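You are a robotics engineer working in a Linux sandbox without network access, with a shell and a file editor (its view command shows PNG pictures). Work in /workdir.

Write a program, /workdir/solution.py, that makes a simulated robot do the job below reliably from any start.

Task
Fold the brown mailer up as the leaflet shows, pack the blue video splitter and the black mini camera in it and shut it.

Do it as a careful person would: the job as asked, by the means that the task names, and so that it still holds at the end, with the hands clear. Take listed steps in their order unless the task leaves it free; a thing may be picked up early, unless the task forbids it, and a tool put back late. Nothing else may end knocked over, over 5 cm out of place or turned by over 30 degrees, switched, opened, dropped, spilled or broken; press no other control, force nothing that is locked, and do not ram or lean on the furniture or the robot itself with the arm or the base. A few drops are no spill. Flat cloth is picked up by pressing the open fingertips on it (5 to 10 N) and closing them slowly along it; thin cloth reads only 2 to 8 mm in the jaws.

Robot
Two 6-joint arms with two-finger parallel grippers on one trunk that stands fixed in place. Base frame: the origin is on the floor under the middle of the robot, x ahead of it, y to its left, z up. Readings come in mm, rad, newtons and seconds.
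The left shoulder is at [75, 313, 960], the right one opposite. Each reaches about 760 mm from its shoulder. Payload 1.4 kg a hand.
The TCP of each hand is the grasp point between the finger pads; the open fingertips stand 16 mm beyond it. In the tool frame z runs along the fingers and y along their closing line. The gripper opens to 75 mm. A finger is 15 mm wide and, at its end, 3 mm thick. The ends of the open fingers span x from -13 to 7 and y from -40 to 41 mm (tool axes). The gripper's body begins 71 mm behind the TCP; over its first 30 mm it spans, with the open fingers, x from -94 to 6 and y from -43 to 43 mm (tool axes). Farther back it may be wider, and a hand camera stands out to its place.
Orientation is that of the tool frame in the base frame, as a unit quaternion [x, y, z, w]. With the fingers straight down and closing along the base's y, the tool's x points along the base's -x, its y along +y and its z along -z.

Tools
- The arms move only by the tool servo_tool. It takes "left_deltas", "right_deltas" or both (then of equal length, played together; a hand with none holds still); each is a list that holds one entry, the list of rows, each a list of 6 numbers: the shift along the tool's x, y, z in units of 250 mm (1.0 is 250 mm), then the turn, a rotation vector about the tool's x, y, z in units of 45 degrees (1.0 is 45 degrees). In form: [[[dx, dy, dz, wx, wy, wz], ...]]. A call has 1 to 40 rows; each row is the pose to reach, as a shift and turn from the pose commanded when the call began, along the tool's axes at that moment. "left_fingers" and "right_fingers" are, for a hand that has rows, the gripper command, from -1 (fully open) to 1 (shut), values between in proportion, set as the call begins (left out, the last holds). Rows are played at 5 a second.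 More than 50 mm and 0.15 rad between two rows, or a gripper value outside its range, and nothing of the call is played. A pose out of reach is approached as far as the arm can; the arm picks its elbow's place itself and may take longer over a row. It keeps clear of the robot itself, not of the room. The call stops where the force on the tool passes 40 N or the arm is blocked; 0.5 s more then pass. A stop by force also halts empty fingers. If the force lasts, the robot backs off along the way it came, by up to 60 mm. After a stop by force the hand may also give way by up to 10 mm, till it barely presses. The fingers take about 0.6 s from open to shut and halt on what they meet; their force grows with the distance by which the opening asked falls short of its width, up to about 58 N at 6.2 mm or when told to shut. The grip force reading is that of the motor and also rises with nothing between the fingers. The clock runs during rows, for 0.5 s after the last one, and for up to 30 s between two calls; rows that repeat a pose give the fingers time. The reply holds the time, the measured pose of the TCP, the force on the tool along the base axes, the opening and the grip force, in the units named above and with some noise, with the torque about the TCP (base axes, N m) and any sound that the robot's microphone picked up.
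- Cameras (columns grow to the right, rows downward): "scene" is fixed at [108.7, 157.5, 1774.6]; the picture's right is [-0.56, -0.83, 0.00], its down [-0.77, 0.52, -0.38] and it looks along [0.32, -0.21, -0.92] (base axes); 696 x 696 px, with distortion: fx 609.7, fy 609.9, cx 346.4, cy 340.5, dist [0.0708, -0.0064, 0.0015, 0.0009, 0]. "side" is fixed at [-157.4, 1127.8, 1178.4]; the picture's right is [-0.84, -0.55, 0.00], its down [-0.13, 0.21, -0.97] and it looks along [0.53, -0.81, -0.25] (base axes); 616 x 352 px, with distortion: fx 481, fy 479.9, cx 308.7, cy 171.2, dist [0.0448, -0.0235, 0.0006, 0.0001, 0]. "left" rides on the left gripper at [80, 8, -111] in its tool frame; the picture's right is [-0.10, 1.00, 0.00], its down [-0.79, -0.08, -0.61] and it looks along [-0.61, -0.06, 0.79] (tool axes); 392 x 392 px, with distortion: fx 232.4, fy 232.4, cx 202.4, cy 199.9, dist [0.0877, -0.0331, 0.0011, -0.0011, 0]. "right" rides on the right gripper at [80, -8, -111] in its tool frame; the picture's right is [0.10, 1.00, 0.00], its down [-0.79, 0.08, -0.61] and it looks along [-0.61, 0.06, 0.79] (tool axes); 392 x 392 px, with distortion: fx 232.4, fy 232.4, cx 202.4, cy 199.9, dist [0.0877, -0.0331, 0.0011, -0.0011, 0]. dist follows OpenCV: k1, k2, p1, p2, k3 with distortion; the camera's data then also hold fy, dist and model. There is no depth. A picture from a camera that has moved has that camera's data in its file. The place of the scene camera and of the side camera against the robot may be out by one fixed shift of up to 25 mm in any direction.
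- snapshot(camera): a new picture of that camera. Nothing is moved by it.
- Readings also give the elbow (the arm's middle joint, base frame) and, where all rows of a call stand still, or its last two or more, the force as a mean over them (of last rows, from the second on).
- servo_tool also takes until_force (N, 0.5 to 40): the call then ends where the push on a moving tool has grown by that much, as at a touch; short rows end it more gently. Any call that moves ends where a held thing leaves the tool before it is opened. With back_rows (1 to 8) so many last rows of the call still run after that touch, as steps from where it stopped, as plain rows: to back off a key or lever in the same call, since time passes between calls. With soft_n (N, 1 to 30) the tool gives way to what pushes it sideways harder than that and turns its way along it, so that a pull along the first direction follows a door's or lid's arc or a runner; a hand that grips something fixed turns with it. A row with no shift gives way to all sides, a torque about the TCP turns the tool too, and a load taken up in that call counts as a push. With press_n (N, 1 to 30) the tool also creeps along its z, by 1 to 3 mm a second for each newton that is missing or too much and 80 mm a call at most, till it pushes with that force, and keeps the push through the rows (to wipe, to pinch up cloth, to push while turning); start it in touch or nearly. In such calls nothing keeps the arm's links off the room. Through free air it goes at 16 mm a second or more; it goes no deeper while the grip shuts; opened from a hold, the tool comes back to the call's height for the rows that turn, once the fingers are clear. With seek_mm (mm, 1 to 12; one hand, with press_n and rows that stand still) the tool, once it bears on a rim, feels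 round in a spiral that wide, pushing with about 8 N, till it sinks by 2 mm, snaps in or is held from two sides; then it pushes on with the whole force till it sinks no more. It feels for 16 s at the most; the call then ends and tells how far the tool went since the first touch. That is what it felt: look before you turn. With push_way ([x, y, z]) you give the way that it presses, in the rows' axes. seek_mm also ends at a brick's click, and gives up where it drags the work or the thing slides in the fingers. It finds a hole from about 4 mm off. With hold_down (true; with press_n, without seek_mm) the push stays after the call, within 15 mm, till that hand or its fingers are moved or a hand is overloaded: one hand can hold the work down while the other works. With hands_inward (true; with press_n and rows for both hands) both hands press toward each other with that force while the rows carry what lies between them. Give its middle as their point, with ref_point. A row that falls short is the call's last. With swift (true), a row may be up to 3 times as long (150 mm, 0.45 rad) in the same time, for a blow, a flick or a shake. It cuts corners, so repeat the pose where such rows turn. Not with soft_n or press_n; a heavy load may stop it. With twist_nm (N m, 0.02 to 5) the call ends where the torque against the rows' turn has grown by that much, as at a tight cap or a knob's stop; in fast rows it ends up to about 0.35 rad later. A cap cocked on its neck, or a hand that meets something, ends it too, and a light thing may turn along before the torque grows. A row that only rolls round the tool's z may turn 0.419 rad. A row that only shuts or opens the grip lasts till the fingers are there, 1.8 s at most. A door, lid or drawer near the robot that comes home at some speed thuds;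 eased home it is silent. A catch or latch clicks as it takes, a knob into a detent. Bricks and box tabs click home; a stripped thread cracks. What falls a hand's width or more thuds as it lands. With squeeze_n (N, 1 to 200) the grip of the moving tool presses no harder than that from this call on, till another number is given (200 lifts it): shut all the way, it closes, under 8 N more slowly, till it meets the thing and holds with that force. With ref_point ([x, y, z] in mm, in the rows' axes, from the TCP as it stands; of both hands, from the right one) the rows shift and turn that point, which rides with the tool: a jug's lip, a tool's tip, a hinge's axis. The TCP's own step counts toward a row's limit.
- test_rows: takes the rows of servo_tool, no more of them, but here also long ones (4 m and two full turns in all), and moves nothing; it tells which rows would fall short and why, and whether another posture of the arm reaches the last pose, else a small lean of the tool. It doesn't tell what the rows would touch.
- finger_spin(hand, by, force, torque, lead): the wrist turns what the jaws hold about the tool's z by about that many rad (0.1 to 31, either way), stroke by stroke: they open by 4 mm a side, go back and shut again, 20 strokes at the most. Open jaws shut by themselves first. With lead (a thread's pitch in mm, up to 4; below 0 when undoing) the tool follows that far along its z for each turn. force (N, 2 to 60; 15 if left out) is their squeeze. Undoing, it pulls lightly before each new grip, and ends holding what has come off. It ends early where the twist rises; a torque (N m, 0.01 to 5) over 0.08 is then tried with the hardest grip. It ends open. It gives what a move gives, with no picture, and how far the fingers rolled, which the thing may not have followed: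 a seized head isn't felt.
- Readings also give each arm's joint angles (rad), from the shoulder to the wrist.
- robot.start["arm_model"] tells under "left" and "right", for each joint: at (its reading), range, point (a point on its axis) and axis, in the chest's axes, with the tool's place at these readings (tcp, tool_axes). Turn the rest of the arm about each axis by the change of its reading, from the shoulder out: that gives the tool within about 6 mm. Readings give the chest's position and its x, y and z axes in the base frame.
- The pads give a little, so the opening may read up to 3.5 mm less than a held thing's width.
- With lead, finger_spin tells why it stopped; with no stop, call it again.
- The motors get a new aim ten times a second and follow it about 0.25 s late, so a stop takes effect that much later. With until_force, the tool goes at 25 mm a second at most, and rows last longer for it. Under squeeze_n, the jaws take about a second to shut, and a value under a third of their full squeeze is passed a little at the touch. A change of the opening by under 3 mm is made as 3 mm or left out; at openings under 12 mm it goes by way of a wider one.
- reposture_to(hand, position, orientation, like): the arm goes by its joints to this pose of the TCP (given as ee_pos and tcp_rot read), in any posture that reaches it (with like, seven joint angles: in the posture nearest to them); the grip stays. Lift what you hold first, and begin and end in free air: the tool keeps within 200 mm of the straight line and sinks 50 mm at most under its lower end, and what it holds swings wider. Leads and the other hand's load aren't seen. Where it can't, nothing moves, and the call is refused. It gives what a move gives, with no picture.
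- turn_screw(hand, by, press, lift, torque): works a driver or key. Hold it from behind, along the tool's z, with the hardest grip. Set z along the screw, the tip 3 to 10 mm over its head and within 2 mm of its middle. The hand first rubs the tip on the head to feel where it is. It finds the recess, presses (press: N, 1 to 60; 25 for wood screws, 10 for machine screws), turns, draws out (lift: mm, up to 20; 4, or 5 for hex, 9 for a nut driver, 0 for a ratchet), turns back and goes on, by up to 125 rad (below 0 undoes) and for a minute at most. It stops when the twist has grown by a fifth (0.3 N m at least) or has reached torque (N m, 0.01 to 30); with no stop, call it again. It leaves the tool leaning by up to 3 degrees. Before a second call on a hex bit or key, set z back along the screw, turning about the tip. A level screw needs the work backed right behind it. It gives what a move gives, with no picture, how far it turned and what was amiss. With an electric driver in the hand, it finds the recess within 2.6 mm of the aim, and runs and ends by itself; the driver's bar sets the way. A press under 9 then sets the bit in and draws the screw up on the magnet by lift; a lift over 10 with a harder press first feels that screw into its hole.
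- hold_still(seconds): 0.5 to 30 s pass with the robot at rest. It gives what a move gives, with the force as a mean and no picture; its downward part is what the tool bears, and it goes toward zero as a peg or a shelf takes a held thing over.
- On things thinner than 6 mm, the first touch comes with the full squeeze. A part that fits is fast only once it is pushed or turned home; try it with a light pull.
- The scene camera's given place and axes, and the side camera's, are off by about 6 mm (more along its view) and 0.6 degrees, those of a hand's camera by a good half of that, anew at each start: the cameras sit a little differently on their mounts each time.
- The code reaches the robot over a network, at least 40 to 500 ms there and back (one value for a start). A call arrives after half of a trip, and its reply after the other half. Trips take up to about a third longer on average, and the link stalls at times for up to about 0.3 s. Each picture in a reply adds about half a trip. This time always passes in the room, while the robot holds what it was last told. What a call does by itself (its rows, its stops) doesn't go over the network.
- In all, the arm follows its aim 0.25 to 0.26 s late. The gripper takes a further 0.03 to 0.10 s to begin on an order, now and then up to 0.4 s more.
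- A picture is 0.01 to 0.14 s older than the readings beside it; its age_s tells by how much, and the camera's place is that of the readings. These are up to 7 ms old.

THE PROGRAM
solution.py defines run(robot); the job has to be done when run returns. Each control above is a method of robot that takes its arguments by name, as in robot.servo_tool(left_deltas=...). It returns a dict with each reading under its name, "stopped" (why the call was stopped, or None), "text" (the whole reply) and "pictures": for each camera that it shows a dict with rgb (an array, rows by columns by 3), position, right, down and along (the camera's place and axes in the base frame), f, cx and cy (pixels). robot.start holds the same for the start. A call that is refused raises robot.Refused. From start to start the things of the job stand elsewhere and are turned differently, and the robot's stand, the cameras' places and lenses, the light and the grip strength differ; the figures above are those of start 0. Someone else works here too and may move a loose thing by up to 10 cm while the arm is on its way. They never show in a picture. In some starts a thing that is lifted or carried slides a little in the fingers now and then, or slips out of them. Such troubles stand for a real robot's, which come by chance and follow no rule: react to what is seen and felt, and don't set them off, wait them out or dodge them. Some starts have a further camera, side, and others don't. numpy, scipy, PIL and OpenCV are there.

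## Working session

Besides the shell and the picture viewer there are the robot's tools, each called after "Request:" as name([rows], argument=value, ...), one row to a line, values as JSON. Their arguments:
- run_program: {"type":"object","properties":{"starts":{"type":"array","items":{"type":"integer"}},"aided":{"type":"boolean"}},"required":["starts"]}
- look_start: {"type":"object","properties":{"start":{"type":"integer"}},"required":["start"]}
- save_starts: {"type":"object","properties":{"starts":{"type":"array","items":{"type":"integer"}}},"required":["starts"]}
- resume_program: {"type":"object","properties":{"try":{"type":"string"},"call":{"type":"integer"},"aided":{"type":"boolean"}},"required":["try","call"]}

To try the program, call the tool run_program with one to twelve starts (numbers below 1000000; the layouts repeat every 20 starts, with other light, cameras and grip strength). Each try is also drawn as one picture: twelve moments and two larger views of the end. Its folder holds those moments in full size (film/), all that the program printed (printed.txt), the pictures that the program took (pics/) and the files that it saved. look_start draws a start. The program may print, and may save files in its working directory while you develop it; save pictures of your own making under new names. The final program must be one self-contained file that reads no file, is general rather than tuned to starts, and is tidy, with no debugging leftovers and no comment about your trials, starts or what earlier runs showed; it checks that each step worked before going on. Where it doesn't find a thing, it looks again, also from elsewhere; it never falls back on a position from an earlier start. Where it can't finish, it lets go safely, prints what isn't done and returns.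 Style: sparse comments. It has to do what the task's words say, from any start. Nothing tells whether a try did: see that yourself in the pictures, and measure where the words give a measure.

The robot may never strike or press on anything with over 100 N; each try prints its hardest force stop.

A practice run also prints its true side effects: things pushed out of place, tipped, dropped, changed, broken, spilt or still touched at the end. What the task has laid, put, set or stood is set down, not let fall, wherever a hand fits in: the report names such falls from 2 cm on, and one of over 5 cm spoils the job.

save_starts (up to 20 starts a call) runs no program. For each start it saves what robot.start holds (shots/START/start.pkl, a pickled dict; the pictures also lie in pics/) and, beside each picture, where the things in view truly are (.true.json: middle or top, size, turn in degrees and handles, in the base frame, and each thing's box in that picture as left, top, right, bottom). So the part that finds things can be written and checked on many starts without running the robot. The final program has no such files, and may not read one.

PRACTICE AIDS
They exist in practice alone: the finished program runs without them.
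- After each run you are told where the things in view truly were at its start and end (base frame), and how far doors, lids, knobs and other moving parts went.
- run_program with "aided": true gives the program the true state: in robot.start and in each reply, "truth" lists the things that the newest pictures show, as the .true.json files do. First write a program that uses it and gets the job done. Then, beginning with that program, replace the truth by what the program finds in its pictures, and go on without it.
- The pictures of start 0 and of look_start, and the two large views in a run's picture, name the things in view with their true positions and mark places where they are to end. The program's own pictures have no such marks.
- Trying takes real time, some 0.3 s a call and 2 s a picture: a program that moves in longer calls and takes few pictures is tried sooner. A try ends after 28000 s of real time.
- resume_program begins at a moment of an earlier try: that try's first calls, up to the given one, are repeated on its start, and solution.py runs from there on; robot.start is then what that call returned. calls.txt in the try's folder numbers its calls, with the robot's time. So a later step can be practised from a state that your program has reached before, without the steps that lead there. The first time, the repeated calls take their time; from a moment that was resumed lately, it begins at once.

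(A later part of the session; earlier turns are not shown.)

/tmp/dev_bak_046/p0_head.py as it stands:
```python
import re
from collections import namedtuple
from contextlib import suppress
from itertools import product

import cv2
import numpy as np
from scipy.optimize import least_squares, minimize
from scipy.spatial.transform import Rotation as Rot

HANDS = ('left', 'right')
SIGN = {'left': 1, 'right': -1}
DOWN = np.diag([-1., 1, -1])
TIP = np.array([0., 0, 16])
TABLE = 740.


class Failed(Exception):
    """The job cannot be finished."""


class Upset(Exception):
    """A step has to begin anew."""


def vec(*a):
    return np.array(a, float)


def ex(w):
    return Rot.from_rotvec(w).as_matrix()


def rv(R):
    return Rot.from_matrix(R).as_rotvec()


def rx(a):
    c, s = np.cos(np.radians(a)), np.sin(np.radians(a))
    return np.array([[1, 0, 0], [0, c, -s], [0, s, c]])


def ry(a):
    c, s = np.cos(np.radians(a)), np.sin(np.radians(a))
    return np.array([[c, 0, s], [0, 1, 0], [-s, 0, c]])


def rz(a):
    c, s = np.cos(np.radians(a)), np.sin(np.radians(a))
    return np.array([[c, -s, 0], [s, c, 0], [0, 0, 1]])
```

```bash
cd /workdir/dev; cat p0_head.py p1_arm.py p2_eye.py
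```

```text
"""Folds the mailer, packs the video splitter and the mini camera in it and shuts it.

A hinged model of the mailer is fitted to the pictures. Moves are given in its frame (u right, v back, z up)
as a fingertip pose and a push, in mm, degrees and newtons.
"""
import re
from collections import namedtuple
from contextlib import suppress
from functools import lru_cache
from itertools import product

import cv2
import numpy as np
from scipy.optimize import least_squares, minimize
from scipy.spatial.transform import Rotation as Rot

HANDS = ('left', 'right')
SIGN = {'left': 1, 'right': -1}
DOWN = np.diag([-1., 1, -1])
TIP = np.array([0., 0, 16])
TABLE = 740.


class Failed(Exception):
    """The job cannot be finished."""


class Upset(Exception):
    """A step has to begin anew."""


def vec(*a):
    return np.array(a, float)


def ex(w):
    return Rot.from_rotvec(w).as_matrix()


def rv(R):
    return Rot.from_matrix(R).as_rotvec()


def rx(a):
    c, s = np.cos(np.radians(a)), np.sin(np.radians(a))
    return np.array([[1, 0, 0], [0, c, -s], [0, s, c]])


def ry(a):
    c, s = np.cos(np.radians(a)), np.sin(np.radians(a))
    return np.array([[c, 0, s], [0, 1, 0], [-s, 0, c]])


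def rz(a):
    c, s = np.cos(np.radians(a)), np.sin(np.radians(a))
    return np.array([[c, -s, 0], [s, c, 0], [0, 0, 1]])


# ---------------------------------------------------------------- arms

LOW = vec(-2.583, -1.536, 0.035, -1.536, 0.035, -2.059)
HIGH = vec(3.019, 2.059, 3.054, 1.536, 3.107, 2.059)
STIFF = vec(80, 80, 80, 10, 10, 10) * 1000           # N mm per rad
DEAD = np.radians([.25, .72, .48, .4, .3, .33])      # joint friction, as an angle
WRIST = vec(-44, 0, -166.3)


def fk(hand, q):
    """Fingertip, orientation, joint points and joint axes."""
    s, d = SIGN[hand], np.degrees(q)
    foot = vec(60, 300 * s, 960)
    R = rz(-s * d[0])
    across, shoulder = R[:, 1], foot + R @ (20, 0, 0)
    R = R @ ry(d[1])
    elbow = shoulder + R @ (0, 0, 264)
    R = R @ ry(d[2] - 90)
    knuckle = elbow + R @ (245, 0, 60)
    R = R @ ry(d[3] - 90)
    wrist, fifth = knuckle + R @ (0, 0, -74), s * R[:, 0]
    R = R @ rx(s * (d[4] - 90)) @ rz(s * d[5])
    axes = np.array([(0, 0, -s), across, across, across, fifth, s * R[:, 2]])
    R = R @ DOWN
    return wrist + R @ (TIP - WRIST), R, np.array([foot, shoulder, elbow, knuckle, wrist, wrist]), axes


def ik(hand, tip, R):
    """Joint angles and how far they stay from their ends (rad)."""
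    s = SIGN[hand]
    w = tip + R @ (WRIST - TIP) - (60, 300 * s, 960)
    azimuth = np.arctan2(w[1], w[0])
    M = rz(-np.degrees(azimuth)) @ R @ DOWN
    pitch, yaw, roll = np.arctan2(M[0, 2], M[2, 2]), -np.arcsin(np.clip(M[1, 2], -1, 1)), np.arctan2(M[1, 0], M[1, 1])
    x, z = np.hypot(w[0], w[1]) - 20 + 74 * np.sin(pitch), w[2] + 74 * np.cos(pitch)
    fore = np.hypot(245, 60)
    c = (x * x + z * z - 264 ** 2 - fore ** 2) / (2 * 264 * fore)
    bend = np.arccos(np.clip(c, -1, 1))
    q2 = np.arctan2(x, z) - np.arctan2(fore * np.sin(bend), 264 + fore * np.cos(bend))
    q3 = bend + np.arctan2(60, 245)
    q = vec(-s * azimuth, q2, q3, pitch + np.pi - q2 - q3, np.pi / 2 + s * yaw, s * roll)
    return q, min((q - LOW).min(), (HIGH - q).min(), (1 - c) * 5)


def jacobian(hand, q):
    tip, _, points, axes = fk(hand, q)
    return np.c_[np.cross(axes, tip - points), axes].T


def between(a, b, share):
    return a[0] + (b[0] - a[0]) * share, a[1] @ ex(rv(a[1].T @ b[1]) * share)


class Arm:
    """One arm: turns wanted fingertip poses and pushes into commands for its soft joints."""

    def __init__(self, hand, reply):
        self.hand, self.offset, self.slack = hand, np.zeros(6), np.zeros(3)
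        self.read(reply)
        self.halt()
        self.lose(0, 0)

    def pose(self, q):
        tip, R = fk(self.hand, q + self.offset)[:2]
        return tip + self.slack, R

    def read(self, reply):
        R = Rot.from_quat(reply[self.hand + '_tcp_rot']).as_matrix()
        self.q = ik(self.hand, np.array(reply[self.hand + '_ee_pos']) + R @ TIP, R)[0]
        self.tip, self.R = self.pose(self.q)
        self.force = np.array(reply[self.hand + '_ft_force'], float)
        self.width, self.grip = reply[self.hand + '_gripper_width'], reply[self.hand + '_grasp_force']

    def halt(self):
        self.aim, self.q_aim, self.drag = (self.tip, self.R, np.zeros(6)), self.q, np.zeros(6)

    def lever(self):
        """How a shift and turn of the base frame moves the tool."""
        return np.block([[np.eye(3), np.cross(np.eye(3), self.tip).T], [np.zeros((3, 3)), np.eye(3)]])

    def spread(self, shift, turn):
        back = np.linalg.inv(self.lever())
        return back @ np.diag(np.repeat((shift, turn), 3) ** 2) @ back.T

    def lose(self, shift, turn, sent=None):
        """The command has jumped to about this pose, or else the measured one."""
        self.sent, self.doubt = sent or fk(self.hand, self.q)[:2], self.spread(shift, turn)

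    def anchor(self):
        """Hanging free, the arm shows where its command truly is."""
        if not self.aim[2].any():
            (p, R), (p0, R0), H = fk(self.hand, self.q)[:2], fk(self.hand, self.q_aim)[:2], self.lever()
            if np.linalg.norm(p - p0) > 18:
                self.doubt = self.doubt + self.spread(20, .06)
            gain = self.doubt @ H.T @ np.linalg.inv(H @ self.doubt @ H.T + np.diag(np.repeat((2.2, .008), 3) ** 2))
            shift, turn = np.split(gain @ np.r_[p - p0, rv(R @ R0.T)], 2)
            self.doubt = self.doubt - gain @ H @ self.doubt
            self.sent = ex(turn) @ (self.sent[0] - p) + p + shift + np.cross(turn, p), ex(turn) @ self.sent[1]

    def correct(self, error):
        self.offset, self.slack = np.radians(error[:6]), error[6:9].copy()
        self.tip, self.R = self.pose(self.q)
        self.aim = (*self.pose(self.q_aim), self.aim[2])

    def spare(self, tip, R):
        """How far this pose lies within the arm's reach, roughly in mm."""
        q, margin = ik(self.hand, tip, R)
        q = q - self.offset
        return min(200 * np.r_[q - LOW, HIGH - q].min() - 10, 100 * (q[2] - .55) + 200 * min(margin, 0))

    def plan(self, way, step, turn):
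        """Wanted (tip, R, push) for every row."""
        rows, (p0, R0, f0) = [], self.aim
        for p, R, f, *own in way:
            w, f = rv(R0.T @ R), np.r_[f, 0, 0, 0][:6]
            n = max(np.linalg.norm(p - p0) / (own[0] if own else step), np.linalg.norm(w) / turn,
                    np.linalg.norm((f - f0)[:3]) / 5, 1)
            n = int(np.ceil(n - 1e-3))
            rows += [(p0 + (p - p0) * k / n, R0 @ ex(w * k / n), f0 + (f - f0) * k / n) for k in range(1, n + 1)]
            p0, R0, f0 = p, R, f
        return rows

    def command(self, row):
        q = np.clip(ik(self.hand, row[0] - self.slack, row[1])[0] - self.offset, LOW + .07, HIGH - .07)
        self.drag = np.clip(self.drag + (q - self.q_aim) / np.radians(.15), -1, 1)
        self.aim, self.q_aim = row, q
        q = q + DEAD * self.drag + jacobian(self.hand, q).T @ row[2] / STIFF
        return fk(self.hand, np.clip(q, LOW + .07, HIGH - .07))[:2]

    def delta(self, pose, since):
        (p, R), (p0, R0) = pose, since
        return np.r_[R0.T @ (p - R @ TIP - p0 + R0 @ TIP) / 250, rv(R0.T @ R) / (np.pi / 4)]


class Body:
    def __init__(self, robot):
        self.robot, self.reply = robot, robot.start
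        self.arm = {h: Arm(h, robot.start) for h in HANDS}
        self.clicks, self.slackened = 0, []

    def take(self, reply):
        self.reply = reply
        for arm in self.arm.values():
            arm.read(reply)

    def move(self, ways, jaws=None, step=42, turn=.12, rest=0, **options):
        """Plays ways of (tip, R, push) for one hand or both."""
        while self.slackened:
            arm = self.arm[self.slackened.pop()]
            held, arm.aim = arm.aim, (*arm.aim[:2], np.zeros(6))
            if held[2].any():
                self.move({arm.hand: [held]})
        ways = {**{h: [self.arm[h].aim] for h in jaws or {}}, **ways}
        if not ways:
            return
        rows = {h: self.arm[h].plan(way, step, turn) for h, way in ways.items()}
        rows = {h: [self.arm[h].aim] + r + r[-1:] * (max(map(len, rows.values())) + rest - len(r)) for h, r in rows.items()}
        played = [(0, {h: self.arm[h].sent for h in rows})]
        for k in range(1, max(map(len, rows.values()))):
            last, now = played[-1][1], {h: self.arm[h].command(rows[h][k]) for h in rows}
            d = np.array([self.arm[h].delta(now[h], last[h]) for h in rows])
            n = int(max(np.linalg.norm(d[:, :3], axis=1).max() / .19, np.linalg.norm(d[:, 3:], axis=1).max() / .18)) + 1
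            played += [(k, {h: between(last[h], now[h], j / n) for h in rows}) for j in range(1, n + 1)]
        for first in range(0, len(played) - 1, 40):
            part, args = played[first:first + 41], dict(options)
            for h in rows:
                arm = self.arm[h]
                args[h + '_deltas'] = [[arm.delta(row[h], arm.sent).tolist() for _, row in part[1:]]]
                if jaws and h in jaws:
                    args[h + '_fingers'] = float(np.clip(1 - jaws[h] / 37.5, -1, 1))
                arm.sent = part[-1][1][h]
            self.take(self.robot.servo_tool(**args))
            text = self.reply['text']
            self.clicks += text.count('click')
            if self.reply['stopped']:
                self.slackened = [h for h in HANDS if h not in rows]
                for h, arm in self.arm.items():
                    arm.lose(4, .015)
                    if h in rows:
                        arm.halt()
                row = re.search(r'stopped in row (\d+).*left the tool', text)
                if not row:
                    raise Upset
                k = part[min(int(row[1]), len(part) - 1)][0]
                return self.move({h: r[min(k, len(r) - 1 - rest):len(r) - rest] for h, r in rows.items()},
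                                 jaws, step, turn, rest, **options)
            short = re.search(r'(\w+) hand out of reach.*row (\d+): .*short by ([\d.]+) mm', text)
            if short:
                return self.give_up(rows, *part[min(int(short[2]), len(part) - 1) - 1:][:2], short[1], float(short[3]))

    def give_up(self, rows, reached, barred, hand, short):
        """The robot ended the call between these two rows, at the end of its reach or to keep clear of itself."""
        share = np.clip(1 - short / (np.linalg.norm(barred[1][hand][0] - reached[1][hand][0]) + .1), 0, 1)
        for h, way in rows.items():
            self.arm[h].command(way[min(reached[0], barred[0] - 1)])
            self.arm[h].lose(6, .03, between(reached[1][h], barred[1][h], share))
        if any(np.linalg.norm(way[-1][0] - self.arm[h].aim[0]) > 12 for h, way in rows.items()):
            raise Upset

    def look(self, camera):
        if camera in HANDS:      # the links swing on after the motors have stopped
            self.take(self.robot.hold_still(seconds=.6))
        return self.robot.snapshot(camera=camera)['pictures'][camera]


# ---------------------------------------------------------------- the mailer's shape

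U, V, Z = np.eye(3)
CARD = 3.


def blank():
    """Each panel: parent, the way it lies from its crease, and its outline, which begins with that crease."""
    wall = lambda s: [(-105, 59 * s), (105, 59 * s), (105, 127 * s), (-105, 127 * s)]
    corner = [(92, 285), (89.5, 293.5), (84, 300), (75, 303)]
    panels = {'base': (None, V, [(-108.5, -59), (108.5, -59), (108.5, 59), (-108.5, 59)]),
              'front': ('base', -V, wall(-1)), 'back': ('base', V, wall(1)),
              'lid': ('back', V, [(-97, 127), (97, 127), (97, 241.3), (-97, 241.3)]),
              'flap': ('lid', V, [(-92, 241.3), (92, 241.3)] + corner + [(-u, v) for u, v in corner[::-1]])}
    for h, s in (('left', -1), ('right', 1)):
        put = lambda points, t=1: [(u * s, v * t) for u, v in points]
        ear = [(105, 125.5), (105, 62), (155, 62), (159, 66), (159, 110), (133, 124)]
        panels[h + ' front ear'] = ('front', s * U, put(ear, -1))
        panels[h + ' back ear'] = ('back', s * U, put(ear))
        panels[h + ' wing'] = ('lid', s * U, put([(97, 235), (97, 130), (112, 133), (128, 143), (143, 158.5), (156, 179), (156, 214)]))
        panels[h + ' outer'] = ('base', s * U, put([(108.5, 59.4), (108.5, -59.4), (176.3, -59.4), (176.3, 59.4)]))
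        panels[h + ' top'] = (h + ' outer', s * U, put([(176.3, 55), (176.3, -55), (183.1, -55), (183.1, 55)]))
        panels[h + ' inner'] = (h + ' top', s * U, put([(183.1, 55), (183.1, -55), (249.5, -54), (249.5, 54)]))
    return {k: (parent, way, np.array([(u, v, CARD / 2) for u, v in outline])) for k, (parent, way, outline) in panels.items()}


PANELS = blank()
NAMES = list(PANELS)
SLOTS = [np.array([(s * u, t * v, CARD / 2) for u, v in ((99.5, 20), (104, 20), (104, 43), (99.5, 43))])
         for s in (-1, 1) for t in (-1, 1)]


def hinged(folds):
    """Turn and shift of each panel from its place in the flat blank."""
    poses = {}
    for a, (name, (parent, way, outline)) in zip(folds, PANELS.items()):
        R, t = poses[parent] if parent else (np.eye(3), np.zeros(3))
        fold = rx(a * way[1]) if way[1] else ry(-a * way[0])
        poses[name] = R @ fold, t + R @ (outline[0] - fold @ outline[0])
    return np.array([p[0] for p in poses.values()]), np.array([p[1] for p in poses.values()])


def sides(outline):
    """Start, end and outward normal of each side of a convex outline."""
    a, b = outline, np.roll(outline, -1, 0)
    n = np.cross(b - a, Z) / np.linalg.norm(b - a, axis=1)[:, None]
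    return a, b, n * np.sign(((a - outline.mean(0)) * n).sum(1))[:, None]


def inside(outline, points, margin=0.):
    a, _, n = sides(outline)
    return (points @ n.T - (a * n).sum(1)).max(-1) < margin


def marks(gap=5.):
    """Points along all edges: panel, place, outward normal, and the panel that folds there (-1 on a cut edge)."""
    rows = []
    for k, (name, (parent, _, outline)) in enumerate(PANELS.items()):
        for shape, sign in [(outline, 1)] + [(slot, -1) for slot in SLOTS if not parent]:
            for a, b, n in zip(*sides(shape)):
                count = round(np.linalg.norm(b - a) / gap)
                for p in a + (b - a) * (np.arange(count)[:, None] + .5) / max(count, 1):
                    joined = [j for j, other in enumerate(PANELS.values()) if j != k and inside(other[2], p + .5 * n)]
                    if not (name == 'front' and abs(p[0]) < 12 and p[1] < -100):
                        rows.append((k, p, sign * n, max(k, joined[0]) if joined else -1))
    return [np.array(column) for column in zip(*rows)]


OWNER, PLACE, OUTWARD, CREASE = marks()


# ---------------------------------------------------------------- seeing

def warmth(rgb):
    return np.log((rgb[..., 0] + 8) / (rgb[..., 2] + 8))


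class View:
    """A picture and the camera that took it."""

    def __init__(self, picture):
        self.eye = np.array(picture['position'], float)
        self.axes = Rot.from_matrix(np.array([picture[k] for k in ('right', 'down', 'along')]).T).as_matrix()
        self.focal, self.middle = vec(picture['f'], picture.get('fy', picture['f'])), vec(picture['cx'], picture['cy'])
        self.dist = np.array(picture.get('dist', [0] * 5), float)
        self.rgb = cv2.GaussianBlur(picture['rgb'].astype(np.float32), (0, 0), .7)
        self.size = vec(*self.rgb.shape[1::-1])
        self.light = np.log(self.rgb.mean(2) + 8)
        self.warm = warmth(self.rgb)
        top = self.rgb.max(2)
        dark = top < (.3 + .25 * np.mean(top > 250)) * np.percentile(top, 92)
        solid = cv2.morphologyEx(dark.astype(np.uint8), cv2.MORPH_OPEN, np.ones((7, 7)))
        self.hidden = cv2.dilate(solid, np.ones((9, 9))).astype(np.float32)
        self.tone = np.percentile(self.warm[self.hidden == 0], 85)

    def project(self, points, eye=None, axes=None):
        d = (points - (self.eye if eye is None else eye)) @ (self.axes if axes is None else axes)
        depth = np.maximum(d[..., 2], .3 * np.linalg.norm(d, axis=-1))
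        x, y = d[..., 0] / depth, d[..., 1] / depth
        k1, k2, p1, p2 = self.dist[:4]
        r = np.minimum(x * x + y * y, 1.8)
        s = 1 + k1 * r + k2 * r * r
        return self.middle + self.focal * np.stack([x * s + 2 * p1 * x * y + p2 * (r + 2 * x * x),
                                                    y * s + p1 * (r + 2 * y * y) + 2 * p2 * x * y], -1)

    def ground(self, pixel, z, eye, axes):
        ray = axes @ np.r_[cv2.undistortPoints(((pixel - self.middle) / self.focal)[None, None], np.eye(3), self.dist).ravel(), 1]
        return eye + ray * (z - eye[2]) / min(ray[2], -.01)

    def sample(self, image, pixels, border=0):
        p = pixels.astype(np.float32)
        return cv2.remap(image, p[..., 0], p[..., 1], cv2.INTER_LINEAR, borderValue=border)

    def table_end(self, eye, axes):
        """The y at which the bright table top ends on the right, or None."""
        x, y = np.meshgrid(np.arange(300, 640, 8.), np.arange(-100, -460, -3.), indexing='ij')
        pixels = self.project(np.stack([x, y, np.full(x.shape, TABLE)], -1), eye, axes)
        bright = self.sample(self.rgb.mean(2), np.clip(pixels, 0, self.size - 1))
        drop = np.median(bright[:, :-4] - bright[:, 4:], 0) / np.median(bright[:, :10])
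        return y[0, 2 + drop.argmax()] if drop.max() > .25 else None

    def fingertip(self, guess):
        x, y = int(guess[0]) - 16, int(guess[1]) - 14
        patch = cv2.resize(self.rgb[y:y + 36, x:x + 33].max(2), None, fx=4, fy=4, interpolation=cv2.INTER_CUBIC)
        mask = (patch < np.percentile(patch, (8, 70)).mean()).astype(np.uint8)
        mask = cv2.morphologyEx(mask, cv2.MORPH_OPEN, cv2.getStructuringElement(cv2.MORPH_ELLIPSE, (13, 13)))
        count, label = cv2.connectedComponents(mask)
        rows, columns = np.nonzero(label == np.bincount(label[-1], minlength=count + 1)[1:].argmax() + 1)
        near = (rows > rows.min(initial=999) + 4) & (rows < rows.min(initial=999) + 16)
        return vec(x + (columns[near].mean() + .5) / 4 - .5, y + rows.min() / 4 - .5) if near.any() else vec(0, 0)

    def edges(self, folds, eye, axes):
        """The marks in sight from eye, in the mailer's frame, and what lies round each."""
        R, t = hinged(folds)
        face = np.sign(((eye - t) * R[:, :, 2]).sum(1) - CARD / 2)
        flat = PLACE + Z * CARD / 2 * face[OWNER, None]
        points = np.einsum('nij,nj->ni', R[OWNER], flat) + t[OWNER]
        outward = np.einsum('nij,nj->ni', R[OWNER], OUTWARD)
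        sight = points - eye
        far = np.linalg.norm(sight, axis=1)
        pixels = self.project(points, eye, axes)
        k = np.flatnonzero((np.abs(np.r_[folds, 90])[CREASE] > 35) & (np.abs((sight * R[OWNER, :, 2]).sum(1)) > .1 * far)
                           & ((pixels > 4) & (pixels < self.size - 5)).all(1))
        covered, backed = np.zeros((2, len(k)), bool)
        rays = np.array([sight[k] + 2.5 * outward[k], sight[k] - 2.5 * outward[k]])
        for j, (_, _, outline) in enumerate(PANELS.values()):
            origin, way = (eye - t[j]) @ R[j], rays @ R[j]
            s = (CARD / 2 - origin[2]) / np.where(np.abs(way[..., 2]) < 1e-6, 1e-6, way[..., 2])
            hit = inside(outline, origin + s[..., None] * way) & (OWNER[k] != j) & (s > 0)
            covered |= hit[1] & (s[1] < 1) | hit[0] & (s[0] < 1 - 8 / far[k])
            backed |= hit[0]
        k, backed = k[~covered], backed[~covered]
        along = self.project(points[k] + np.cross(R[OWNER[k], :, 2], outward[k]), eye, axes) - pixels[k]
        normal = along[:, ::-1] * (1, -1) / (np.linalg.norm(along, axis=1)[:, None] + 1e-9)
        normal *= np.sign(((self.project(points[k] + outward[k], eye, axes) - pixels[k]) * normal).sum(1))[:, None]
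        cut = (CREASE[k] < 0) & ((sight[k] * outward[k]).sum(1) < -.15 * far[k])
        return Edges(k, flat[k], points[k], pixels[k], normal, backed, cut)

    def response(self, edges, span):
        """How much each place along each mark's normal looks like the end of a card face."""
        steps = np.arange(-span - 2, span + 2.1, .5)
        line = edges.pixels[:, None] + steps[:, None] * edges.normal[:, None]
        side = edges.normal[:, None, ::-1] * (1, -1)
        light, warm = (sum(self.sample(image, line + k * side) for k in (-1.2, 0, 1.2)) / 3 for image in (self.light, self.warm))
        dim, pale = light[:, 1:-7] - light[:, 7:-1], warm[:, 1:-7] - warm[:, 7:-1]
        brown = np.clip((np.maximum(warm[:, :-8], warm[:, 1:-7]) - self.tone + .42) / .2, 0, 1)
        value = np.where(edges.cut[:, None], np.maximum(dim, 0) / .5 + pale / .6, np.where(edges.backed[:, None], dim / .25, pale / .3))
        value = np.maximum(value, -dim / .25 * edges.backed[:, None])
        clear = self.sample(self.hidden, line, 1) < .1
        clear = clear[:, :-8] & clear[:, 8:]
        return steps[4:-4], np.tanh(np.maximum(value, 0)) * brown * clear, clear, brown


Edges = namedtuple('Edges', 'number flat points pixels normal backed cut')
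POSE, FOLDS = slice(0, 3), slice(33, 33 + len(NAMES))
ERRORS = {'scene': slice(3, 9), 'left': slice(9, 21), 'right': slice(21, 33)}
SLACK = vec(1.5, 1.5, 1.5, .4, .4, .4)


class Belief:
    """The mailer's place and folds, and the errors of the scene camera and the arms, with their covariance."""

    def __init__(self):
        arm = np.r_[.8, 1.2, 1.5, 2.2, 1.8, 2.5, SLACK]
        self.P = np.diag(np.r_[9, 9, 3, 14, 14, 16, .8, .8, .8, arm, arm, np.full(len(NAMES), .1)] ** 2)
        self.x = np.zeros(len(self.P))
        self.mount = {h: vec(80, 8 * SIGN[h], -111) for h in HANDS}
        self.rigid = np.zeros(len(NAMES), bool)

    def frame(self, x=None):
        x = self.x if x is None else x
        return vec(x[0], x[1], TABLE), rz(x[2])

    def fold(self, name):
        return self.x[FOLDS][NAMES.index(name)]

    def expect(self, folds, doubt=6):
        for name, angle in folds.items():
            self.reset(FOLDS.start + NAMES.index(name), angle, doubt)

    def reset(self, k, value, doubt):
        self.x[k], self.P[k], self.P[:, k] = value, 0, 0
        self.P[k, k] = np.diag(doubt ** 2) if isinstance(k, slice) else doubt ** 2

    def stir(self, shift, turn):
        self.P[POSE, POSE] += np.diag(vec(shift, shift, turn) ** 2)
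        self.P[FOLDS, FOLDS] += np.diag(np.where(np.abs(self.x[FOLDS]) > 5, 1.5, .1) * ~self.rigid)

    def fix_walls(self):
        self.rigid = ~np.isin(NAMES, ('base', 'lid', 'flap', 'left wing', 'right wing'))
        self.expect({name: 90 for name, rigid in zip(NAMES, self.rigid) if rigid}, .3)

    def camera(self, view, name, q, x):
        """The camera's place and axes in the base frame."""
        error = x[ERRORS[name]]
        tilt = ex(np.radians(error[-3:]))
        if name == 'scene':
            return view.eye + error[:3], tilt @ view.axes
        tip, R = fk(name, q + np.radians(error[:6]))[:2]
        return tip + error[6:9] + tilt @ R @ (self.mount[name] - TIP), tilt @ R @ fk(name, q)[1].T @ view.axes

    def relative(self, view, name, q, x):
        (origin, turn), (eye, axes) = self.frame(x), self.camera(view, name, q, x)
        return turn.T @ (eye - origin), turn.T @ axes

    def gauge(self, view, h, q, width):
        """Finds where a hand's camera sits from its open fingertips."""
        axes = fk(h, q)[1].T @ view.axes
        tips = np.array([(6.6, s * (width / 2 + 1.9), 16) for s in (-1, 1)])
        seen = np.array([view.fingertip(p) for p in view.project(tips, self.mount[h], axes)])
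        found = least_squares(lambda eye: (view.project(tips, eye, axes) - seen).ravel(), self.mount[h])
        good = np.abs(found.fun).max() < 1 and np.linalg.norm(found.x - self.mount[h]) < 14
        if good:
            self.mount[h] = found.x
        return good

    def match(self, view, name, q, x):
        """Fits the edges from the guess x: the state, its covariance, and which marks were found and which in the open."""
        used = np.r_[POSE, ERRORS[name], FOLDS]
        prior, P = np.linalg.inv(self.P), self.P

        def image(x, edges):
            R, t = hinged(x[FOLDS])
            k = OWNER[edges.number]
            return view.project(np.einsum('nij,nj->ni', R[k], edges.flat) + t[k], *self.relative(view, name, q, x))

        for share in (1, .55, .3, .15, .08):
            edges = view.edges(x[FOLDS], *self.relative(view, name, q, x))
            if len(edges.number) < 12:
                return self.x, self.P, edges.number[:0], edges.number
            J = np.zeros((len(edges.number), len(x)))
            for k in used:
                J[:, k] = ((image(x + np.eye(len(x))[k] * .01, edges) - edges.pixels) * edges.normal).sum(1) * 100
            doubt = np.clip(np.sqrt(((J @ self.P) * J).sum(1)), 0, 14) * share
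            steps, value, clear, _ = view.response(edges, int(2 * doubt.max()) + 3)
            move = np.zeros(len(x))
            for narrow in (1.2, .9, .7, .55, .45):
                width = np.hypot(doubt * narrow, 1.1)
                like = value ** 3 * np.exp(-.5 * ((steps - (J @ move)[:, None]) / width[:, None]) ** 2)
                total = like.sum(1)
                weight = .3 * total / (total + .25) / (1.8 + .15 * width ** 2)
                P = np.linalg.inv(prior + J.T @ (J * weight[:, None]))
                move = P @ (J.T @ (weight * (like * steps).sum(1) / (total + 1e-9)) + prior @ (self.x - x))
            x = x + move
        near = np.abs(steps - (J @ move)[:, None]) <= 1.5
        return x, P, edges.number[(value * near).max(1) > .35], edges.number[(clear & near).any(1)]

    def sweep(self, view, name, q, shift, turn, best=3):
        """The likeliest places of the mailer within this shift and turn of the believed one."""
        edges = view.edges(self.x[FOLDS], *self.relative(view, name, q, self.x))
        keep = np.flatnonzero(~edges.backed)
        keep = keep[::len(keep) // 130 + 1]
        if len(keep) < 10:
            return []
        eye, axes = self.camera(view, name, q, self.x)
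        step = max(shift / 22, 3)
        scale = view.focal[0] / np.linalg.norm(eye - self.frame()[0]) * step
        warm = cv2.GaussianBlur(np.clip(view.warm, view.tone - .4, view.tone), (0, 0), max(scale * .5, 1))
        grid = np.arange(-shift, shift + 1, step)
        shifts = np.stack(np.meshgrid(grid, grid, [0]), -1).reshape(-1, 3)
        guesses = []
        for a in np.arange(-turn, turn + .1, step / 2.5):
            points = edges.points[keep] @ rz(self.x[2] + a).T + self.frame()[0]
            pixels = view.project(points + shifts[:, None], eye, axes)
            c, s = np.cos(np.radians(a)), np.sin(np.radians(a))
            across = edges.normal[keep] @ vec((c, -s), (s, c)) * (scale * .8 + 1)
            step_down = view.sample(warm, pixels - across) - view.sample(warm, pixels + across)
            score = (np.clip(step_down, -.1, .3) * (view.sample(view.hidden, pixels, 1) < .5)).sum(1)
            guesses.append((score.max(), *shifts[score.argmax(), :2], a))
        chosen = []
        for _, *move in sorted(guesses, reverse=True):
            if all(np.abs((np.array(move) - other) * (1, 1, 2.5)).max() > 2.5 * step for other in chosen):
                chosen.append(np.array(move))
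        return [self.x + np.r_[move, np.zeros(len(self.x) - 3)] for move in chosen[:best]]

    def scan(self, view, name, q, panel, angles):
        """The angle of this panel's fold that explains the picture best."""
        x, seat, k, scores = self.x.copy(), self.relative(view, name, q, self.x), NAMES.index(panel), []
        for x[FOLDS.start + k] in angles:
            edges = view.edges(x[FOLDS], *seat)
            _, value, clear, brown = view.response(edges, 2) if len(edges.number) else np.zeros((4, 0, 1))
            score = value.max(1) - (1.35 - brown.max(1) - .15 * edges.backed) * clear.any(1)
            scores.append(score[CREASE[edges.number] != k].sum())
        return angles[np.argmax(scores + 4 * np.exp(-.5 * ((angles - self.fold(panel)) / 12) ** 2))]
```

```bash
cd /workdir/dev; cat p3_base.py p4_fold.py
```

```text
# ---------------------------------------------------------------- looking and moving in the mailer's frame

SIDE = {'left': -1, 'right': 1}
OTHER = {'left': 'right', 'right': 'left'}
NONE = np.zeros(3)
PARK = {h: vec(200, 470 * SIGN[h], 985) for h in HANDS}
READY = {h: vec(250, 200 * SIGN[h], 985) for h in HANDS}


def stance(h, yaw=0, front=0, out=0):
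    """Hand orientation in the mailer's frame: its camera turned from the front outward, leaning to the front and outward."""
    s = SIDE[h]
    return ry(s * out) @ rx(front) @ rz(s * yaw - 90) @ np.diag([1., -1, -1])


def spoke(way, angle):
    return way * np.cos(np.radians(angle)) + Z * np.sin(np.radians(angle))


class Worker:
    def __init__(self, robot):
        self.body, self.belief = Body(robot), Belief()
        self.arm, self.edge = self.body.arm, 0

    def world(self, p, O, f=NONE, *own):
        origin, turn = self.belief.frame()
        return (origin + turn @ np.array(p, float), turn @ O, (np.reshape(f, (-1, 3)) @ turn.T).ravel(), *own)

    def local(self, p):
        origin, turn = self.belief.frame()
        return (p - origin) @ turn

    def tip(self, h):
        return self.local(self.arm[h].tip)

    def aim(self, h):
        return self.local(self.arm[h].aim[0]), self.belief.frame()[1].T @ self.arm[h].aim[1]

    def go(self, ways, jaws=None, **options):
        return self.body.move({h: [self.world(*w) for w in way] for h, way in ways.items()}, jaws, **options)

    def lean(self, h, points, yaw=0, out=0, least=0):
        """The least lean to the front at which the hand reaches all these points."""
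        margin = lambda front: min(ik(h, *self.world(p, stance(h, yaw, front, out))[:2])[1] for p in points)
        leans = range(least, 56, 4)
        return next((a for a in leans if margin(a) > .12), max(leans, key=margin))

    def up(self, h, z=100):
        p, O = self.aim(h)
        return [((p[0], p[1], max(z, p[2])), O)]

    def see(self, name, shift=0, turn=0, view=None):
        """Takes a picture and fits the mailer to it, allowing for this much shift and turn."""
        belief = self.belief
        view = view or View(self.body.look(name))
        q = self.arm[name].q if name in HANDS else None
        if name in HANDS:
            self.arm[name].anchor()
            belief.reset(slice(ERRORS[name].stop - 6, ERRORS[name].stop), 0, SLACK)
        belief.stir(min(shift, 6) + .5, min(turn, 3) + .3)
        good = lambda fit: len(fit[2]) > max(40, .6 * len(fit[3]))
        fit = belief.match(view, name, q, belief.x)
        if not good(fit) or shift > 6:
            kept, spread = belief.x, belief.P.copy()
            belief.stir(8, 3)
            for guess in belief.sweep(view, name, q, max(shift, 40), max(turn, 14)):
                belief.x = guess
                fit = max(fit, belief.match(view, name, q, guess), key=lambda f: len(f[2]) - 8 * (f is not fit))
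            belief.x, belief.P = kept, spread
        if good(fit):
            belief.x, belief.P = fit[:2]
            for h in HANDS:
                self.arm[h].correct(belief.x[ERRORS[h]])
        return good(fit)

    def check(self, h):
        """Looks from a hand before it touches the mailer, which must be about where it was."""
        before = self.belief.x[POSE].copy()
        if not (self.see(h, 3, 1) or self.see('scene', 110, 25)) or np.abs((self.belief.x[POSE] - before) * (1, 1, 2)).max() > 25:
            raise Upset

    def measure(self, name, panel, low, high):
        """The angle of a fold that may lie anywhere in this range."""
        belief, view = self.belief, View(self.body.look(name))
        self.see(name, 5, 2, view)
        q = self.arm[name].q if name in HANDS else None
        belief.expect({panel: belief.scan(view, name, q, panel, np.arange(low, high + 1, 3.))}, 3)
        if not self.see(name, view=view) and name in HANDS:
            self.see('scene', 110, 25)
            return self.measure('scene', panel, low, high)
        return belief.fold(panel)

    def choose(self, h, panels, states):
        """Looks from a hand, and fits the one of these sets of angles that explains the picture best."""
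        belief, view = self.belief, View(self.body.look(h))
        belief.stir(3, 1)

        def fitted(state):
            belief.expect(dict(zip(panels, state)))
            x, _, found, in_sight = belief.match(view, h, self.arm[h].q, belief.x)
            return 3 * len(found) - 2 * len(in_sight), [x[FOLDS][NAMES.index(panel)] for panel in panels]
        belief.expect(dict(zip(panels, max(map(fitted, states))[1])), 4)
        if not self.see(h, 3, 1, view):
            self.see('scene', 110, 25)
            raise Upset
        return [belief.fold(panel) for panel in panels]

    def parked(self, h):
        return np.linalg.norm(self.arm[h].tip - PARK[h]) < 30

    def unpark(self, *hands):
        self.body.move({h: [(READY[h], DOWN, NONE)] for h in hands if self.parked(h)})

    def survey(self):
        self.body.move({h: [(PARK[h], DOWN, NONE)] for h in HANDS}, {h: 75 for h in HANDS}, rest=1)
        scene = View(self.body.look('scene'))
        for camera in ('scene', 'scene', 'left', 'right'):
            if camera in HANDS:
                self.unpark(*HANDS)
            self.belief.reset(POSE, (370, 0, -90), vec(30, 30, 5))
            if self.see(camera, 180, 60):
                break
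        else:
            raise Failed('the mailer was not found')
        for h in HANDS:
            s = SIDE[h]
            self.unpark(h)
            O = stance(h, 0, self.lean(h, [(85 * s, 15, 150)]), 0)
            self.go({h: [((85 * s, 15, 150), O)]}, rest=1)
            view = View(self.body.look(h))
            self.belief.gauge(view, h, self.arm[h].q, self.arm[h].width)
            if not self.see(h, view=view):
                self.see('scene', 110, 25)
            if h == 'left':
                self.go({h: [((-150, 30, 150), stance(h, 0, 10, 5))]})
        self.edge = scene.table_end(*self.belief.camera(scene, 'scene', None, self.belief.x)) or self.belief.x[1] - 300
        return True

    def rise(self, *hands, z=110):
        self.go({h: self.up(h, z) for h in hands if self.aim(h)[0][2] < z - 30})

    def back_off(self, *hands):
        """Takes the load off these hands, frees what they pinch and draws them back."""
        hands = [h for h in hands if not self.parked(h)]
        for h in hands:
            self.arm[h].halt()
        loose = {h: max(self.arm[h].width + 8, 30) for h in hands if self.arm[h].width > 1 and not self.holds(h)}
        self.go({h: [self.aim(h)] for h in hands}, loose, rest=3)
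        self.go({h: [(self.aim(h)[0] - 30 * self.aim(h)[1][:, 2], self.aim(h)[1])] for h in hands}, step=20)
        self.go({h: self.up(h, 140) for h in hands}, step=25, rest=1)

    def insist(self, what, step, *hands, tries=4):
        """Repeats a step until it reports success."""
        upset = False
        for _ in range(tries):
            try:
                if upset:
                    self.back_off(*hands)
                upset = False
                if step():
                    return
            except Upset:
                upset = True
        raise Failed(what)

    def holds(self, h):
        return 15 < self.arm[h].width < 56 and self.arm[h].grip > 15

    def pinch(self, h, least=1):
        self.go({}, {h: 0}, rest=3)
        if not least < self.arm[h].width < least + 8:
            self.go({}, {h: 40}, rest=2)
            raise Upset

    def pressing(self, u, v, O, force):
        return [((u, v, 100), O), ((u, v, 22), O), ((u, v, 6), O, NONE, 8), ((u, v, 3), O, -force * Z, 8)]


# ---------------------------------------------------------------- folding

class Folder(Worker):
    def pry(self, h, hinge, way, length, O, force, lift, upto):
        """Lands an open finger beside a flat panel, leans its pad on the edge and raises it by friction."""
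        outer = 16 * O[:, 1] * np.sign(O[:, 1] @ way)
        pad = lambda p, f=NONE, *own: (p - outer, O, np.r_[f, np.cross(outer, f)], *own)
        hinge = hinge * (1, 1, 0)
        spot = hinge + way * (length + 6)
        self.go({h: [pad(spot + 35 * Z), pad(spot + 10 * Z, NONE, 15)]}, {h: 32}, rest=1)
        self.check(h)
        self.go({h: [pad(spot + 2 * Z, NONE, 5), pad(spot, -2 * Z, 5)]})
        hinge[2] = (self.tip(h) + outer)[2]
        for k in range(3):
            self.go({h: [pad(hinge + way * (length - 2), -(3 + k) * way - (2 - .5 * k) * Z, 3)]})
            reach = (self.tip(h) + outer - hinge) @ way
            if reach < length:
                break
        row = lambda a, share=1: pad(hinge + spoke(way, a) * (reach - 1), -force * spoke(way, a) + spoke(way, a + 90) * lift * share)
        start = np.degrees(15 / length)
        self.go({h: [pad(hinge + way * (reach - 1), -force * way - 2 * Z)] * 2 + [row(start * k, k) for k in (.25, .5, .75, 1)]})
        if np.linalg.norm(self.tip(h) + outer - hinge) > reach - 14:
            self.go({h: [row(a) for a in np.linspace(start, upto, 7)[1:]]}, step=10, rest=1)
        end = self.tip(h) + outer
        self.go({h: [pad(end - 4 * Z + 6 * way), pad(end + 20 * way), pad(end + 22 * way + 16 * Z)]}, step=12)

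    def lift(self, h, hinge, way, length, O, force, lift, angles, width):
        """Leans a pad on the edge of a panel that stands a little off the table, and raises it further."""
        outer = width / 2 * O[:, 1] * np.sign(O[:, 1] @ way)
        depth = min(length * spoke(way, angles[0])[2] - 3, 16)
        pad = lambda a, gap, f=NONE: (hinge + length * spoke(way, a) - depth * (Z + way * abs(O[2, 1])) + gap * way - outer,
                                      O, np.r_[f, np.cross(outer, f)])
        row = lambda a, share: pad(a, -1, -force * spoke(way, a) + spoke(way, a + 90) * lift * share)
        self.go({h: [(pad(angles[0], 14)[0] + 40 * Z, O), pad(angles[0], 14)]}, {h: width}, step=25)
        self.go({h: [pad(angles[0], 0), row(angles[0], 0)] + [row(a, 1) for a in np.linspace(*angles, 9)[1:]]}, step=10, rest=2)
        p = self.tip(h)
        self.go({h: [(p + 8 * way - 6 * Z, O), (p + 34 * way - 6 * Z, O), (p + 36 * way + 20 * Z, O)]}, step=15)

    def arc(self, hinge, way, length, angles, O, push, overlap=13):
        """Carries a raised panel round its crease: by its edge while it rises, by its face from there on."""
        def row(a):
            p = length * spoke(way, a) - overlap * Z + 4 * way if a < 90 else (length - overlap) * spoke(way, a) + 4 * spoke(way, a - 90)
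            along = max(a + 90, 150)
            return np.maximum(hinge + p, (-999, -999, 6)), O(a), push * spoke(way, along) / np.sin(np.radians(along - a))
        return [row(a) for a in angles]

    def meet(self, row, gap):
        """Comes down beside a panel and takes up the push gently, since a knock would jar the holding hand."""
        p, O, f = row
        return [(p + gap + 30 * Z, O), (p + gap, O), (p, O, NONE, 5), (p, O, f / 4), (p, O, f / 2), (p, O, f * 3 / 4)]

    def back_ear(self, h):
        s, o, name = SIDE[h], OTHER[h], h + ' back ear'
        hinge, way = vec(105 * s, 82, CARD / 2), s * U
        front = self.lean(h, [(172 * s, 82, 90), (65 * s, 82, 90)], out=10, least=4)
        O = lambda a: stance(h, 0, front, np.interp(a, (90, 150), (15, 5)))
        hold = stance(o, 15, self.lean(o, [(-62 * s, 40, 100)], 15, 14), 14)
        pressing = self.pressing(-62 * s, 40, hold, 18)
        self.unpark(*HANDS)
        holding = np.linalg.norm(self.aim(o)[0] - pressing[-1][0]) < 12
        self.go({h: self.up(h) + [((150 * s, 82, 90), O(0))], o: pressing[-1:] if holding else self.up(o) * 3 + pressing}, {h: 0, o: 0})
        if self.belief.fold(name) < 14:
            self.pry(h, hinge, way, 54, O(0), 4.5, 1.8, 60)
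            self.belief.expect({name: 24}, 10)
        a = self.measure(h, name, 0, 100)
        if a >= 14:
            rows = self.arc(hinge, way, 54, np.linspace(a, 160, 10), O, 2)
            self.go({h: self.meet(rows[0], 16 * way) + rows + [((65 * s, 82, 7), O(170), -4 * Z, 3)]}, {h: 0}, step=20, rest=4)
            self.go({h: self.arc(hinge, way, 54, (150, 125, 100, 80), O, 0) + [((128 * s, 82, 85), O(0))]}, step=25)
            self.belief.expect({name: 92}, 6)
            return self.measure(h, name, 0, 120) > 76

    def ear_pose(self, h, wall, front):
        """The hand on a back ear, with the back wall at this angle."""
        O = stance(h, 0, front)
        return vec(105 * SIDE[h], 59, 1.5) + 52 * spoke(V, 46 + wall) + 10 * O[:, 2], O

    def ear_lean(self, h, wall, less=60):
        return self.lean(h, [self.ear_pose(h, wall, 0)[0] + Z * z for z in (0, 70)], least=int(max(wall - less, -12)))

    def press_base(self):
        O = stance('right', 90, 0, 25)
        self.go({'right': self.up('right', 140) + [((80, 35, 140), O)] + self.pressing(52, 33, O, 24)}, {'right': 31})

    def find_back(self):
        """A back wall that was let go has sunk, and its weight may have tipped the blank."""
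        if self.belief.fold('back') > 48:
            if self.arm['right'].aim[2][2] > -5:
                self.press_base()
            self.belief.expect({'back': min(self.belief.fold('back'), 48) - 6}, 10)
            self.measure('left', 'back', 0, 70)

    def take_ear(self, h):
        lean = self.ear_lean(h, self.belief.fold('back'))
        off = lambda d: (self.ear_pose(h, self.belief.fold('back'), lean)[0] - d * stance(h, 0, lean)[:, 2], stance(h, 0, lean))

        def take():
            self.rise(h)
            self.go({h: self.up(h, 110) + [off(80), off(42)]}, {h: 45}, rest=1)
            self.check(h)
            self.go({h: [off(0)]}, step=20)
            self.pinch(h)
            return True
        self.insist('the back wall was not raised', take, h)
        return lean

    def leave_ear(self, h):
        p, O = self.aim(h)
        if self.arm[h].aim[2][2] < -4:
            self.go({h: [(p, O)]})
        self.go({h: [(p, O)]}, {h: 35}, rest=2)
        self.go({h: [(p - 40 * O[:, 2] + 10 * Z, O), (p - 50 * O[:, 2] + 35 * Z, rx(6) @ O)]})

    def raise_back(self, lean, goal, most):
        """Both hands turn the back wall upright by its ears, stroke by stroke, and carry the mailer to the goal."""
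        wall, start = self.belief.fold('back'), self.belief.x[POSE].copy()
        pose = lambda h, more=0: self.ear_pose(h, wall + more, lean[h] + more)
        while wall < 89:
            gain, ways = min(92 - wall, 58 - max(lean.values())), {h: [] for h in HANDS}
            for k in np.linspace(.125, 1, 8):
                self.belief.x[POSE] = start + (goal - start) * np.clip((k - .25) / .75, 0, 1)
                for h in HANDS:
                    ways[h].append(self.world(*pose(h, gain * min(1, k * 1.15)), -2.5 * Z))
            wall, start, lean = wall + gain, goal, {h: a + gain for h, a in lean.items()}
            self.belief.expect({'back': wall}, 4)
            self.body.move(ways, step=25, rest=2)
            for h in HANDS:
                if wall < 89 or lean[h] > most + 4:
                    self.go({h: [pose(h)]}, {h: 24}, rest=1)
                    lean[h] = self.ear_lean(h, wall, 60 if wall < 89 else wall - most)
                    self.go({h: [pose(h)]})
                    self.pinch(h)
        return lean

    def rock(self, way, edge, beyond, force, angle):
        """Both hands tilt the mailer over an edge of its base, so that the table bends the panel beyond that edge."""
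        held, pivot = {h: self.aim(h) for h in HANDS}, edge * way

        def row(h, a, share):
            R, f = ex(np.cross(Z, way) * np.radians(a)), -force * share * Z
            p = pivot + R @ (held[h][0] - pivot)
            return p - (1.2 * way + abs(way[0]) * V) * a, R @ held[h][1], np.r_[f, np.cross((beyond * way - (p - pivot) * np.abs(way)), f)]
        angles = np.linspace(0, angle, 8)
        self.go({h: [row(h, a, min(a / 12, 1)) for a in angles] for h in HANDS}, rest=6)
        self.go({h: [row(h, a, .5) for a in (*angles[-2:1:-1], 7, 4.5, 2.5, 1, 0)] for h in HANDS})

    def station(self):
        """Where both hands reach all round the mailer."""
        return vec(400, max(np.interp(self.edge, (-372, -222), (-15, 100)), self.edge + 322), -90)

    def square_up(self):
        self.find_back()
        lean = self.raise_back({h: self.take_ear(h) for h in HANDS}, self.station(), 25)
        self.rock(-V, 59, 38, 3.5, 40)
        self.leave_ear('right')
        self.go({'left': [self.ear_pose('left', 92 - less, lean['left'] - less) for less in (12, 24, 34)]})
        self.belief.expect({'back': 58, 'front': 15}, 4)
        self.see('right', 12, 4) or self.see('scene', 60, 15)
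        self.press_base()
        self.leave_ear('left')
        self.belief.expect({'back': 43}, 6)
        return self.measure('left', 'back', 0, 70) > 25

    def front_wall(self):
        h, hinge = 'left', vec(-62, -59, CARD / 2)
        low = stance(h, 90, 14, 5)
        aside = [((-120, -50, 110), stance(h, 60, 6, 15))] if self.aim(h)[0][1] > -40 else []
        self.go({h: self.up(h, 110) + aside + [((-62, -115, 80), low)]}, {h: 40}, rest=1)
        a = self.measure(h, 'front', 0, 90)
        if a < 24:
            self.lift(h, hinge, -V, 68, low, 4.5, 4, (a, 72), 40)
            self.belief.expect({'front': 30}, 10)
            a = self.measure(h, 'front', 0, 60)
        if a > 18:
            O = lambda a: stance(h, 90, np.interp(a, (25, 60, 90, 150), (10, 14, 14, 5)), np.interp(a, (20, 90), (10, 25)))
            rows = self.arc(hinge, -V, 68, np.linspace(a, 170, 12), O, 4.5)
            self.go({h: self.meet(rows[0], -14 * V) + rows + [((-62, -4, 7), O(170), -8 * Z)]}, {h: 0}, step=20, rest=25)
            self.go({h: self.arc(hinge, -V, 68, (150, 125, 100, 80), O, 0) + [((-72, -85, 105), O(80))]}, step=25)
            self.belief.expect({'front': 92, 'left front ear': -42, 'right front ear': -42}, 6)
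            return self.measure(h, 'front', 0, 120) > 76

    def pinch_front(self, h):
        O = stance(h, 90, 0, 25)
        grip = lambda z: (vec(72 * SIDE[h], -59, 1.5) + 40 * spoke(-V, self.belief.fold('front')) + z * Z, O)
        self.go({h: self.up(h, 110) + [grip(68), grip(42)]}, {h: 50}, rest=1)
        self.check(h)
        self.go({h: [grip(0)]}, step=25)
        self.pinch(h)
        self.go({h: [(*grip(0), -10 * Z)]})
        return True

    def leave_front(self, h):
        p, O = self.aim(h)
        self.go({h: [(p, O)]})
        self.go({}, {h: 45}, rest=1)
        self.go({h: [(p + 70 * Z, O)]})

    def front_ear(self, h):
        s, name, O = SIDE[h], h + ' front ear', stance(h, 10, 8, 10)
        at = lambda out, back, z=44: ((s * (105 + out), -59 + back, z), O)
        self.rise(h)
        self.go({h: self.up(h, 115) + [at(38, -42, 115), at(38, -42, 80)]}, {h: 0})
        self.check(h)
        path = [at(38, -42), at(38, -15), at(30, 10), at(15, 27), at(0, 32), at(-20, 28), at(-34, 18)]
        self.go({h: path + [(*at(-39, 8), -3 * V)]}, step=20, rest=5)
        self.go({h: path[:3:-1] + [at(16, 32), at(22, 28, 110)]}, step=25)
        self.belief.expect({name: 92}, 6)
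        return self.measure(h, name, 0, 120) > 76

    def front_ears(self):
        for h in HANDS:
            self.insist('the front wall was not held', lambda: self.pinch_front(h), h)
            if h == 'right':
                self.leave_front('left')
            self.insist('a front ear is not folded', lambda: self.front_ear(OTHER[h]), OTHER[h])
        return True

    def hold_back_wall(self):
        self.find_back()
        lean = {'left': self.take_ear('left')}
        if self.arm['right'].width < 10:
            self.leave_front('right')
        lean['right'] = self.take_ear('right')
        self.raise_back(lean, self.station() + (10, 0, 0), 44)
        for h in HANDS:
            self.rock(SIDE[h] * U, 108.5, 30, 2, 38)
            self.belief.expect({h + ' outer': 14}, 4)
        self.go({'right': [(*self.aim('right'), -12 * Z)]})
        self.leave_ear('left')
        return self.measure('scene', 'back', 40, 100) > 82

    def side_wall(self, h):
        s = SIDE[h]
        way, foot = s * U, vec(108.5 * s, -12, CARD / 2)
        flat = stance(h, 0, 8, 12)
        self.go({h: self.up(h, 120) + [((200 * s, -22, 110), stance(h, 0, 25, 12)), ((215 * s, -22, 100), flat)]}, {h: 60}, rest=1)
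        a = self.measure(h, h + ' outer', 0, 60)
        if a < 20:
            self.lift(h, foot, way, 141, flat, 2.2, 1.2, (a, 68), 60)
            self.belief.expect({h + ' outer': 30}, 6)
            self.belief.expect({h + ' top': 2, h + ' inner': 2}, 4)
            a = self.measure(h, h + ' outer', 0, 60)
        if a < 15:
            return False
        O = lambda a: stance(h, 0, np.interp(a, (20, 50), (30, 47)), np.interp(a, (50, 92), (12, 6)))
        rows = self.arc(foot + 44 * V, way, 141, np.linspace(a, 92, 8), O, 1.2, 17)
        start = rows[0][0] + 14 * way
        self.go({h: [(start + 50 * Z - 20 * V, O(a)), (start + 25 * Z, O(a)), (start, O(a))] + rows}, {h: 0}, step=22)
        inner = lambda u, z, width, f=NONE: (vec((u + width / 2) * s, 34, z), stance(h, 0, 47), f)
        self.go({h: [inner(92, 110, 0, -2 * way), inner(84, 97, 0, -2 * way - Z)]}, step=12)
        self.go({h: [inner(81, 94, 60, -way - 1.5 * Z)]}, {h: 60}, step=12, rest=1)
        self.go({h: [inner(82, 75, 60, -way - 5 * Z), inner(74, 55, 60, -4.5 * Z), inner(70, 38, 60, -3 * Z)]}, step=12)
        self.go({h: [inner(80, 33, 42, -Z)]}, {h: 42}, step=12, rest=1)
        self.lock(h)
        self.go({h: [self.side_pose(h)]}, step=20)
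        self.belief.expect({h + name: 90 for name in (' outer', ' top', ' inner', ' front ear', ' back ear')}, 2)
        return True

    def lock(self, h):
        """Pinches the doubled wall lightly, pushes it down with the gripper's body until both tabs click, then seats it."""
        at = lambda z, force=0: (vec(105 * SIDE[h], 34, z), stance(h, 0, 50), np.r_[-force * Z, 45 * force * U])
        home = self.body.clicks + 2
        for _ in range(6):
            with suppress(Upset):
                self.go({h: [at(32)]}, {h: 0}, step=8, rest=3)
            with suppress(Upset):
                self.go({}, {h: 0}, rest=1, squeeze_n=6)
                self.go({h: [at(26, 12), at(21, 19)]}, step=3, rest=3)
            clicked = self.body.clicks >= home
            with suppress(Upset):
                self.go({h: [at(19, 26)]}, step=3, rest=3)
            self.go({h: [(self.tip(h) + 4 * Z, at(0)[1])]})
            self.go({h: [at(33)]}, {h: 30}, squeeze_n=200, rest=1)
            if clicked:
                return
        raise Failed(f'lock the {h} wall')

    def side_pose(self, h, up=0):
        return vec(105 * SIDE[h], -8 - .3 * up, 50 + up), stance(h, 0, 42)

    def side_walls(self):
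        self.insist('the left wall is not locked', lambda: self.side_wall('left'), 'left', tries=3)
        self.pinch('left', 5)
        self.go({'left': [(*self.side_pose('left'), -10 * Z)]})
        self.leave_ear('right')
        self.insist('the right wall is not locked', lambda: self.side_wall('right'), 'right', tries=3)
        self.go({'left': [self.side_pose('left')]})
        self.go({}, {'left': 30}, rest=1)
        self.go({h: [self.side_pose(h, 65)] for h in HANDS})
        self.belief.fix_walls()
        self.folded = True
        self.park(*HANDS)
        return True
```

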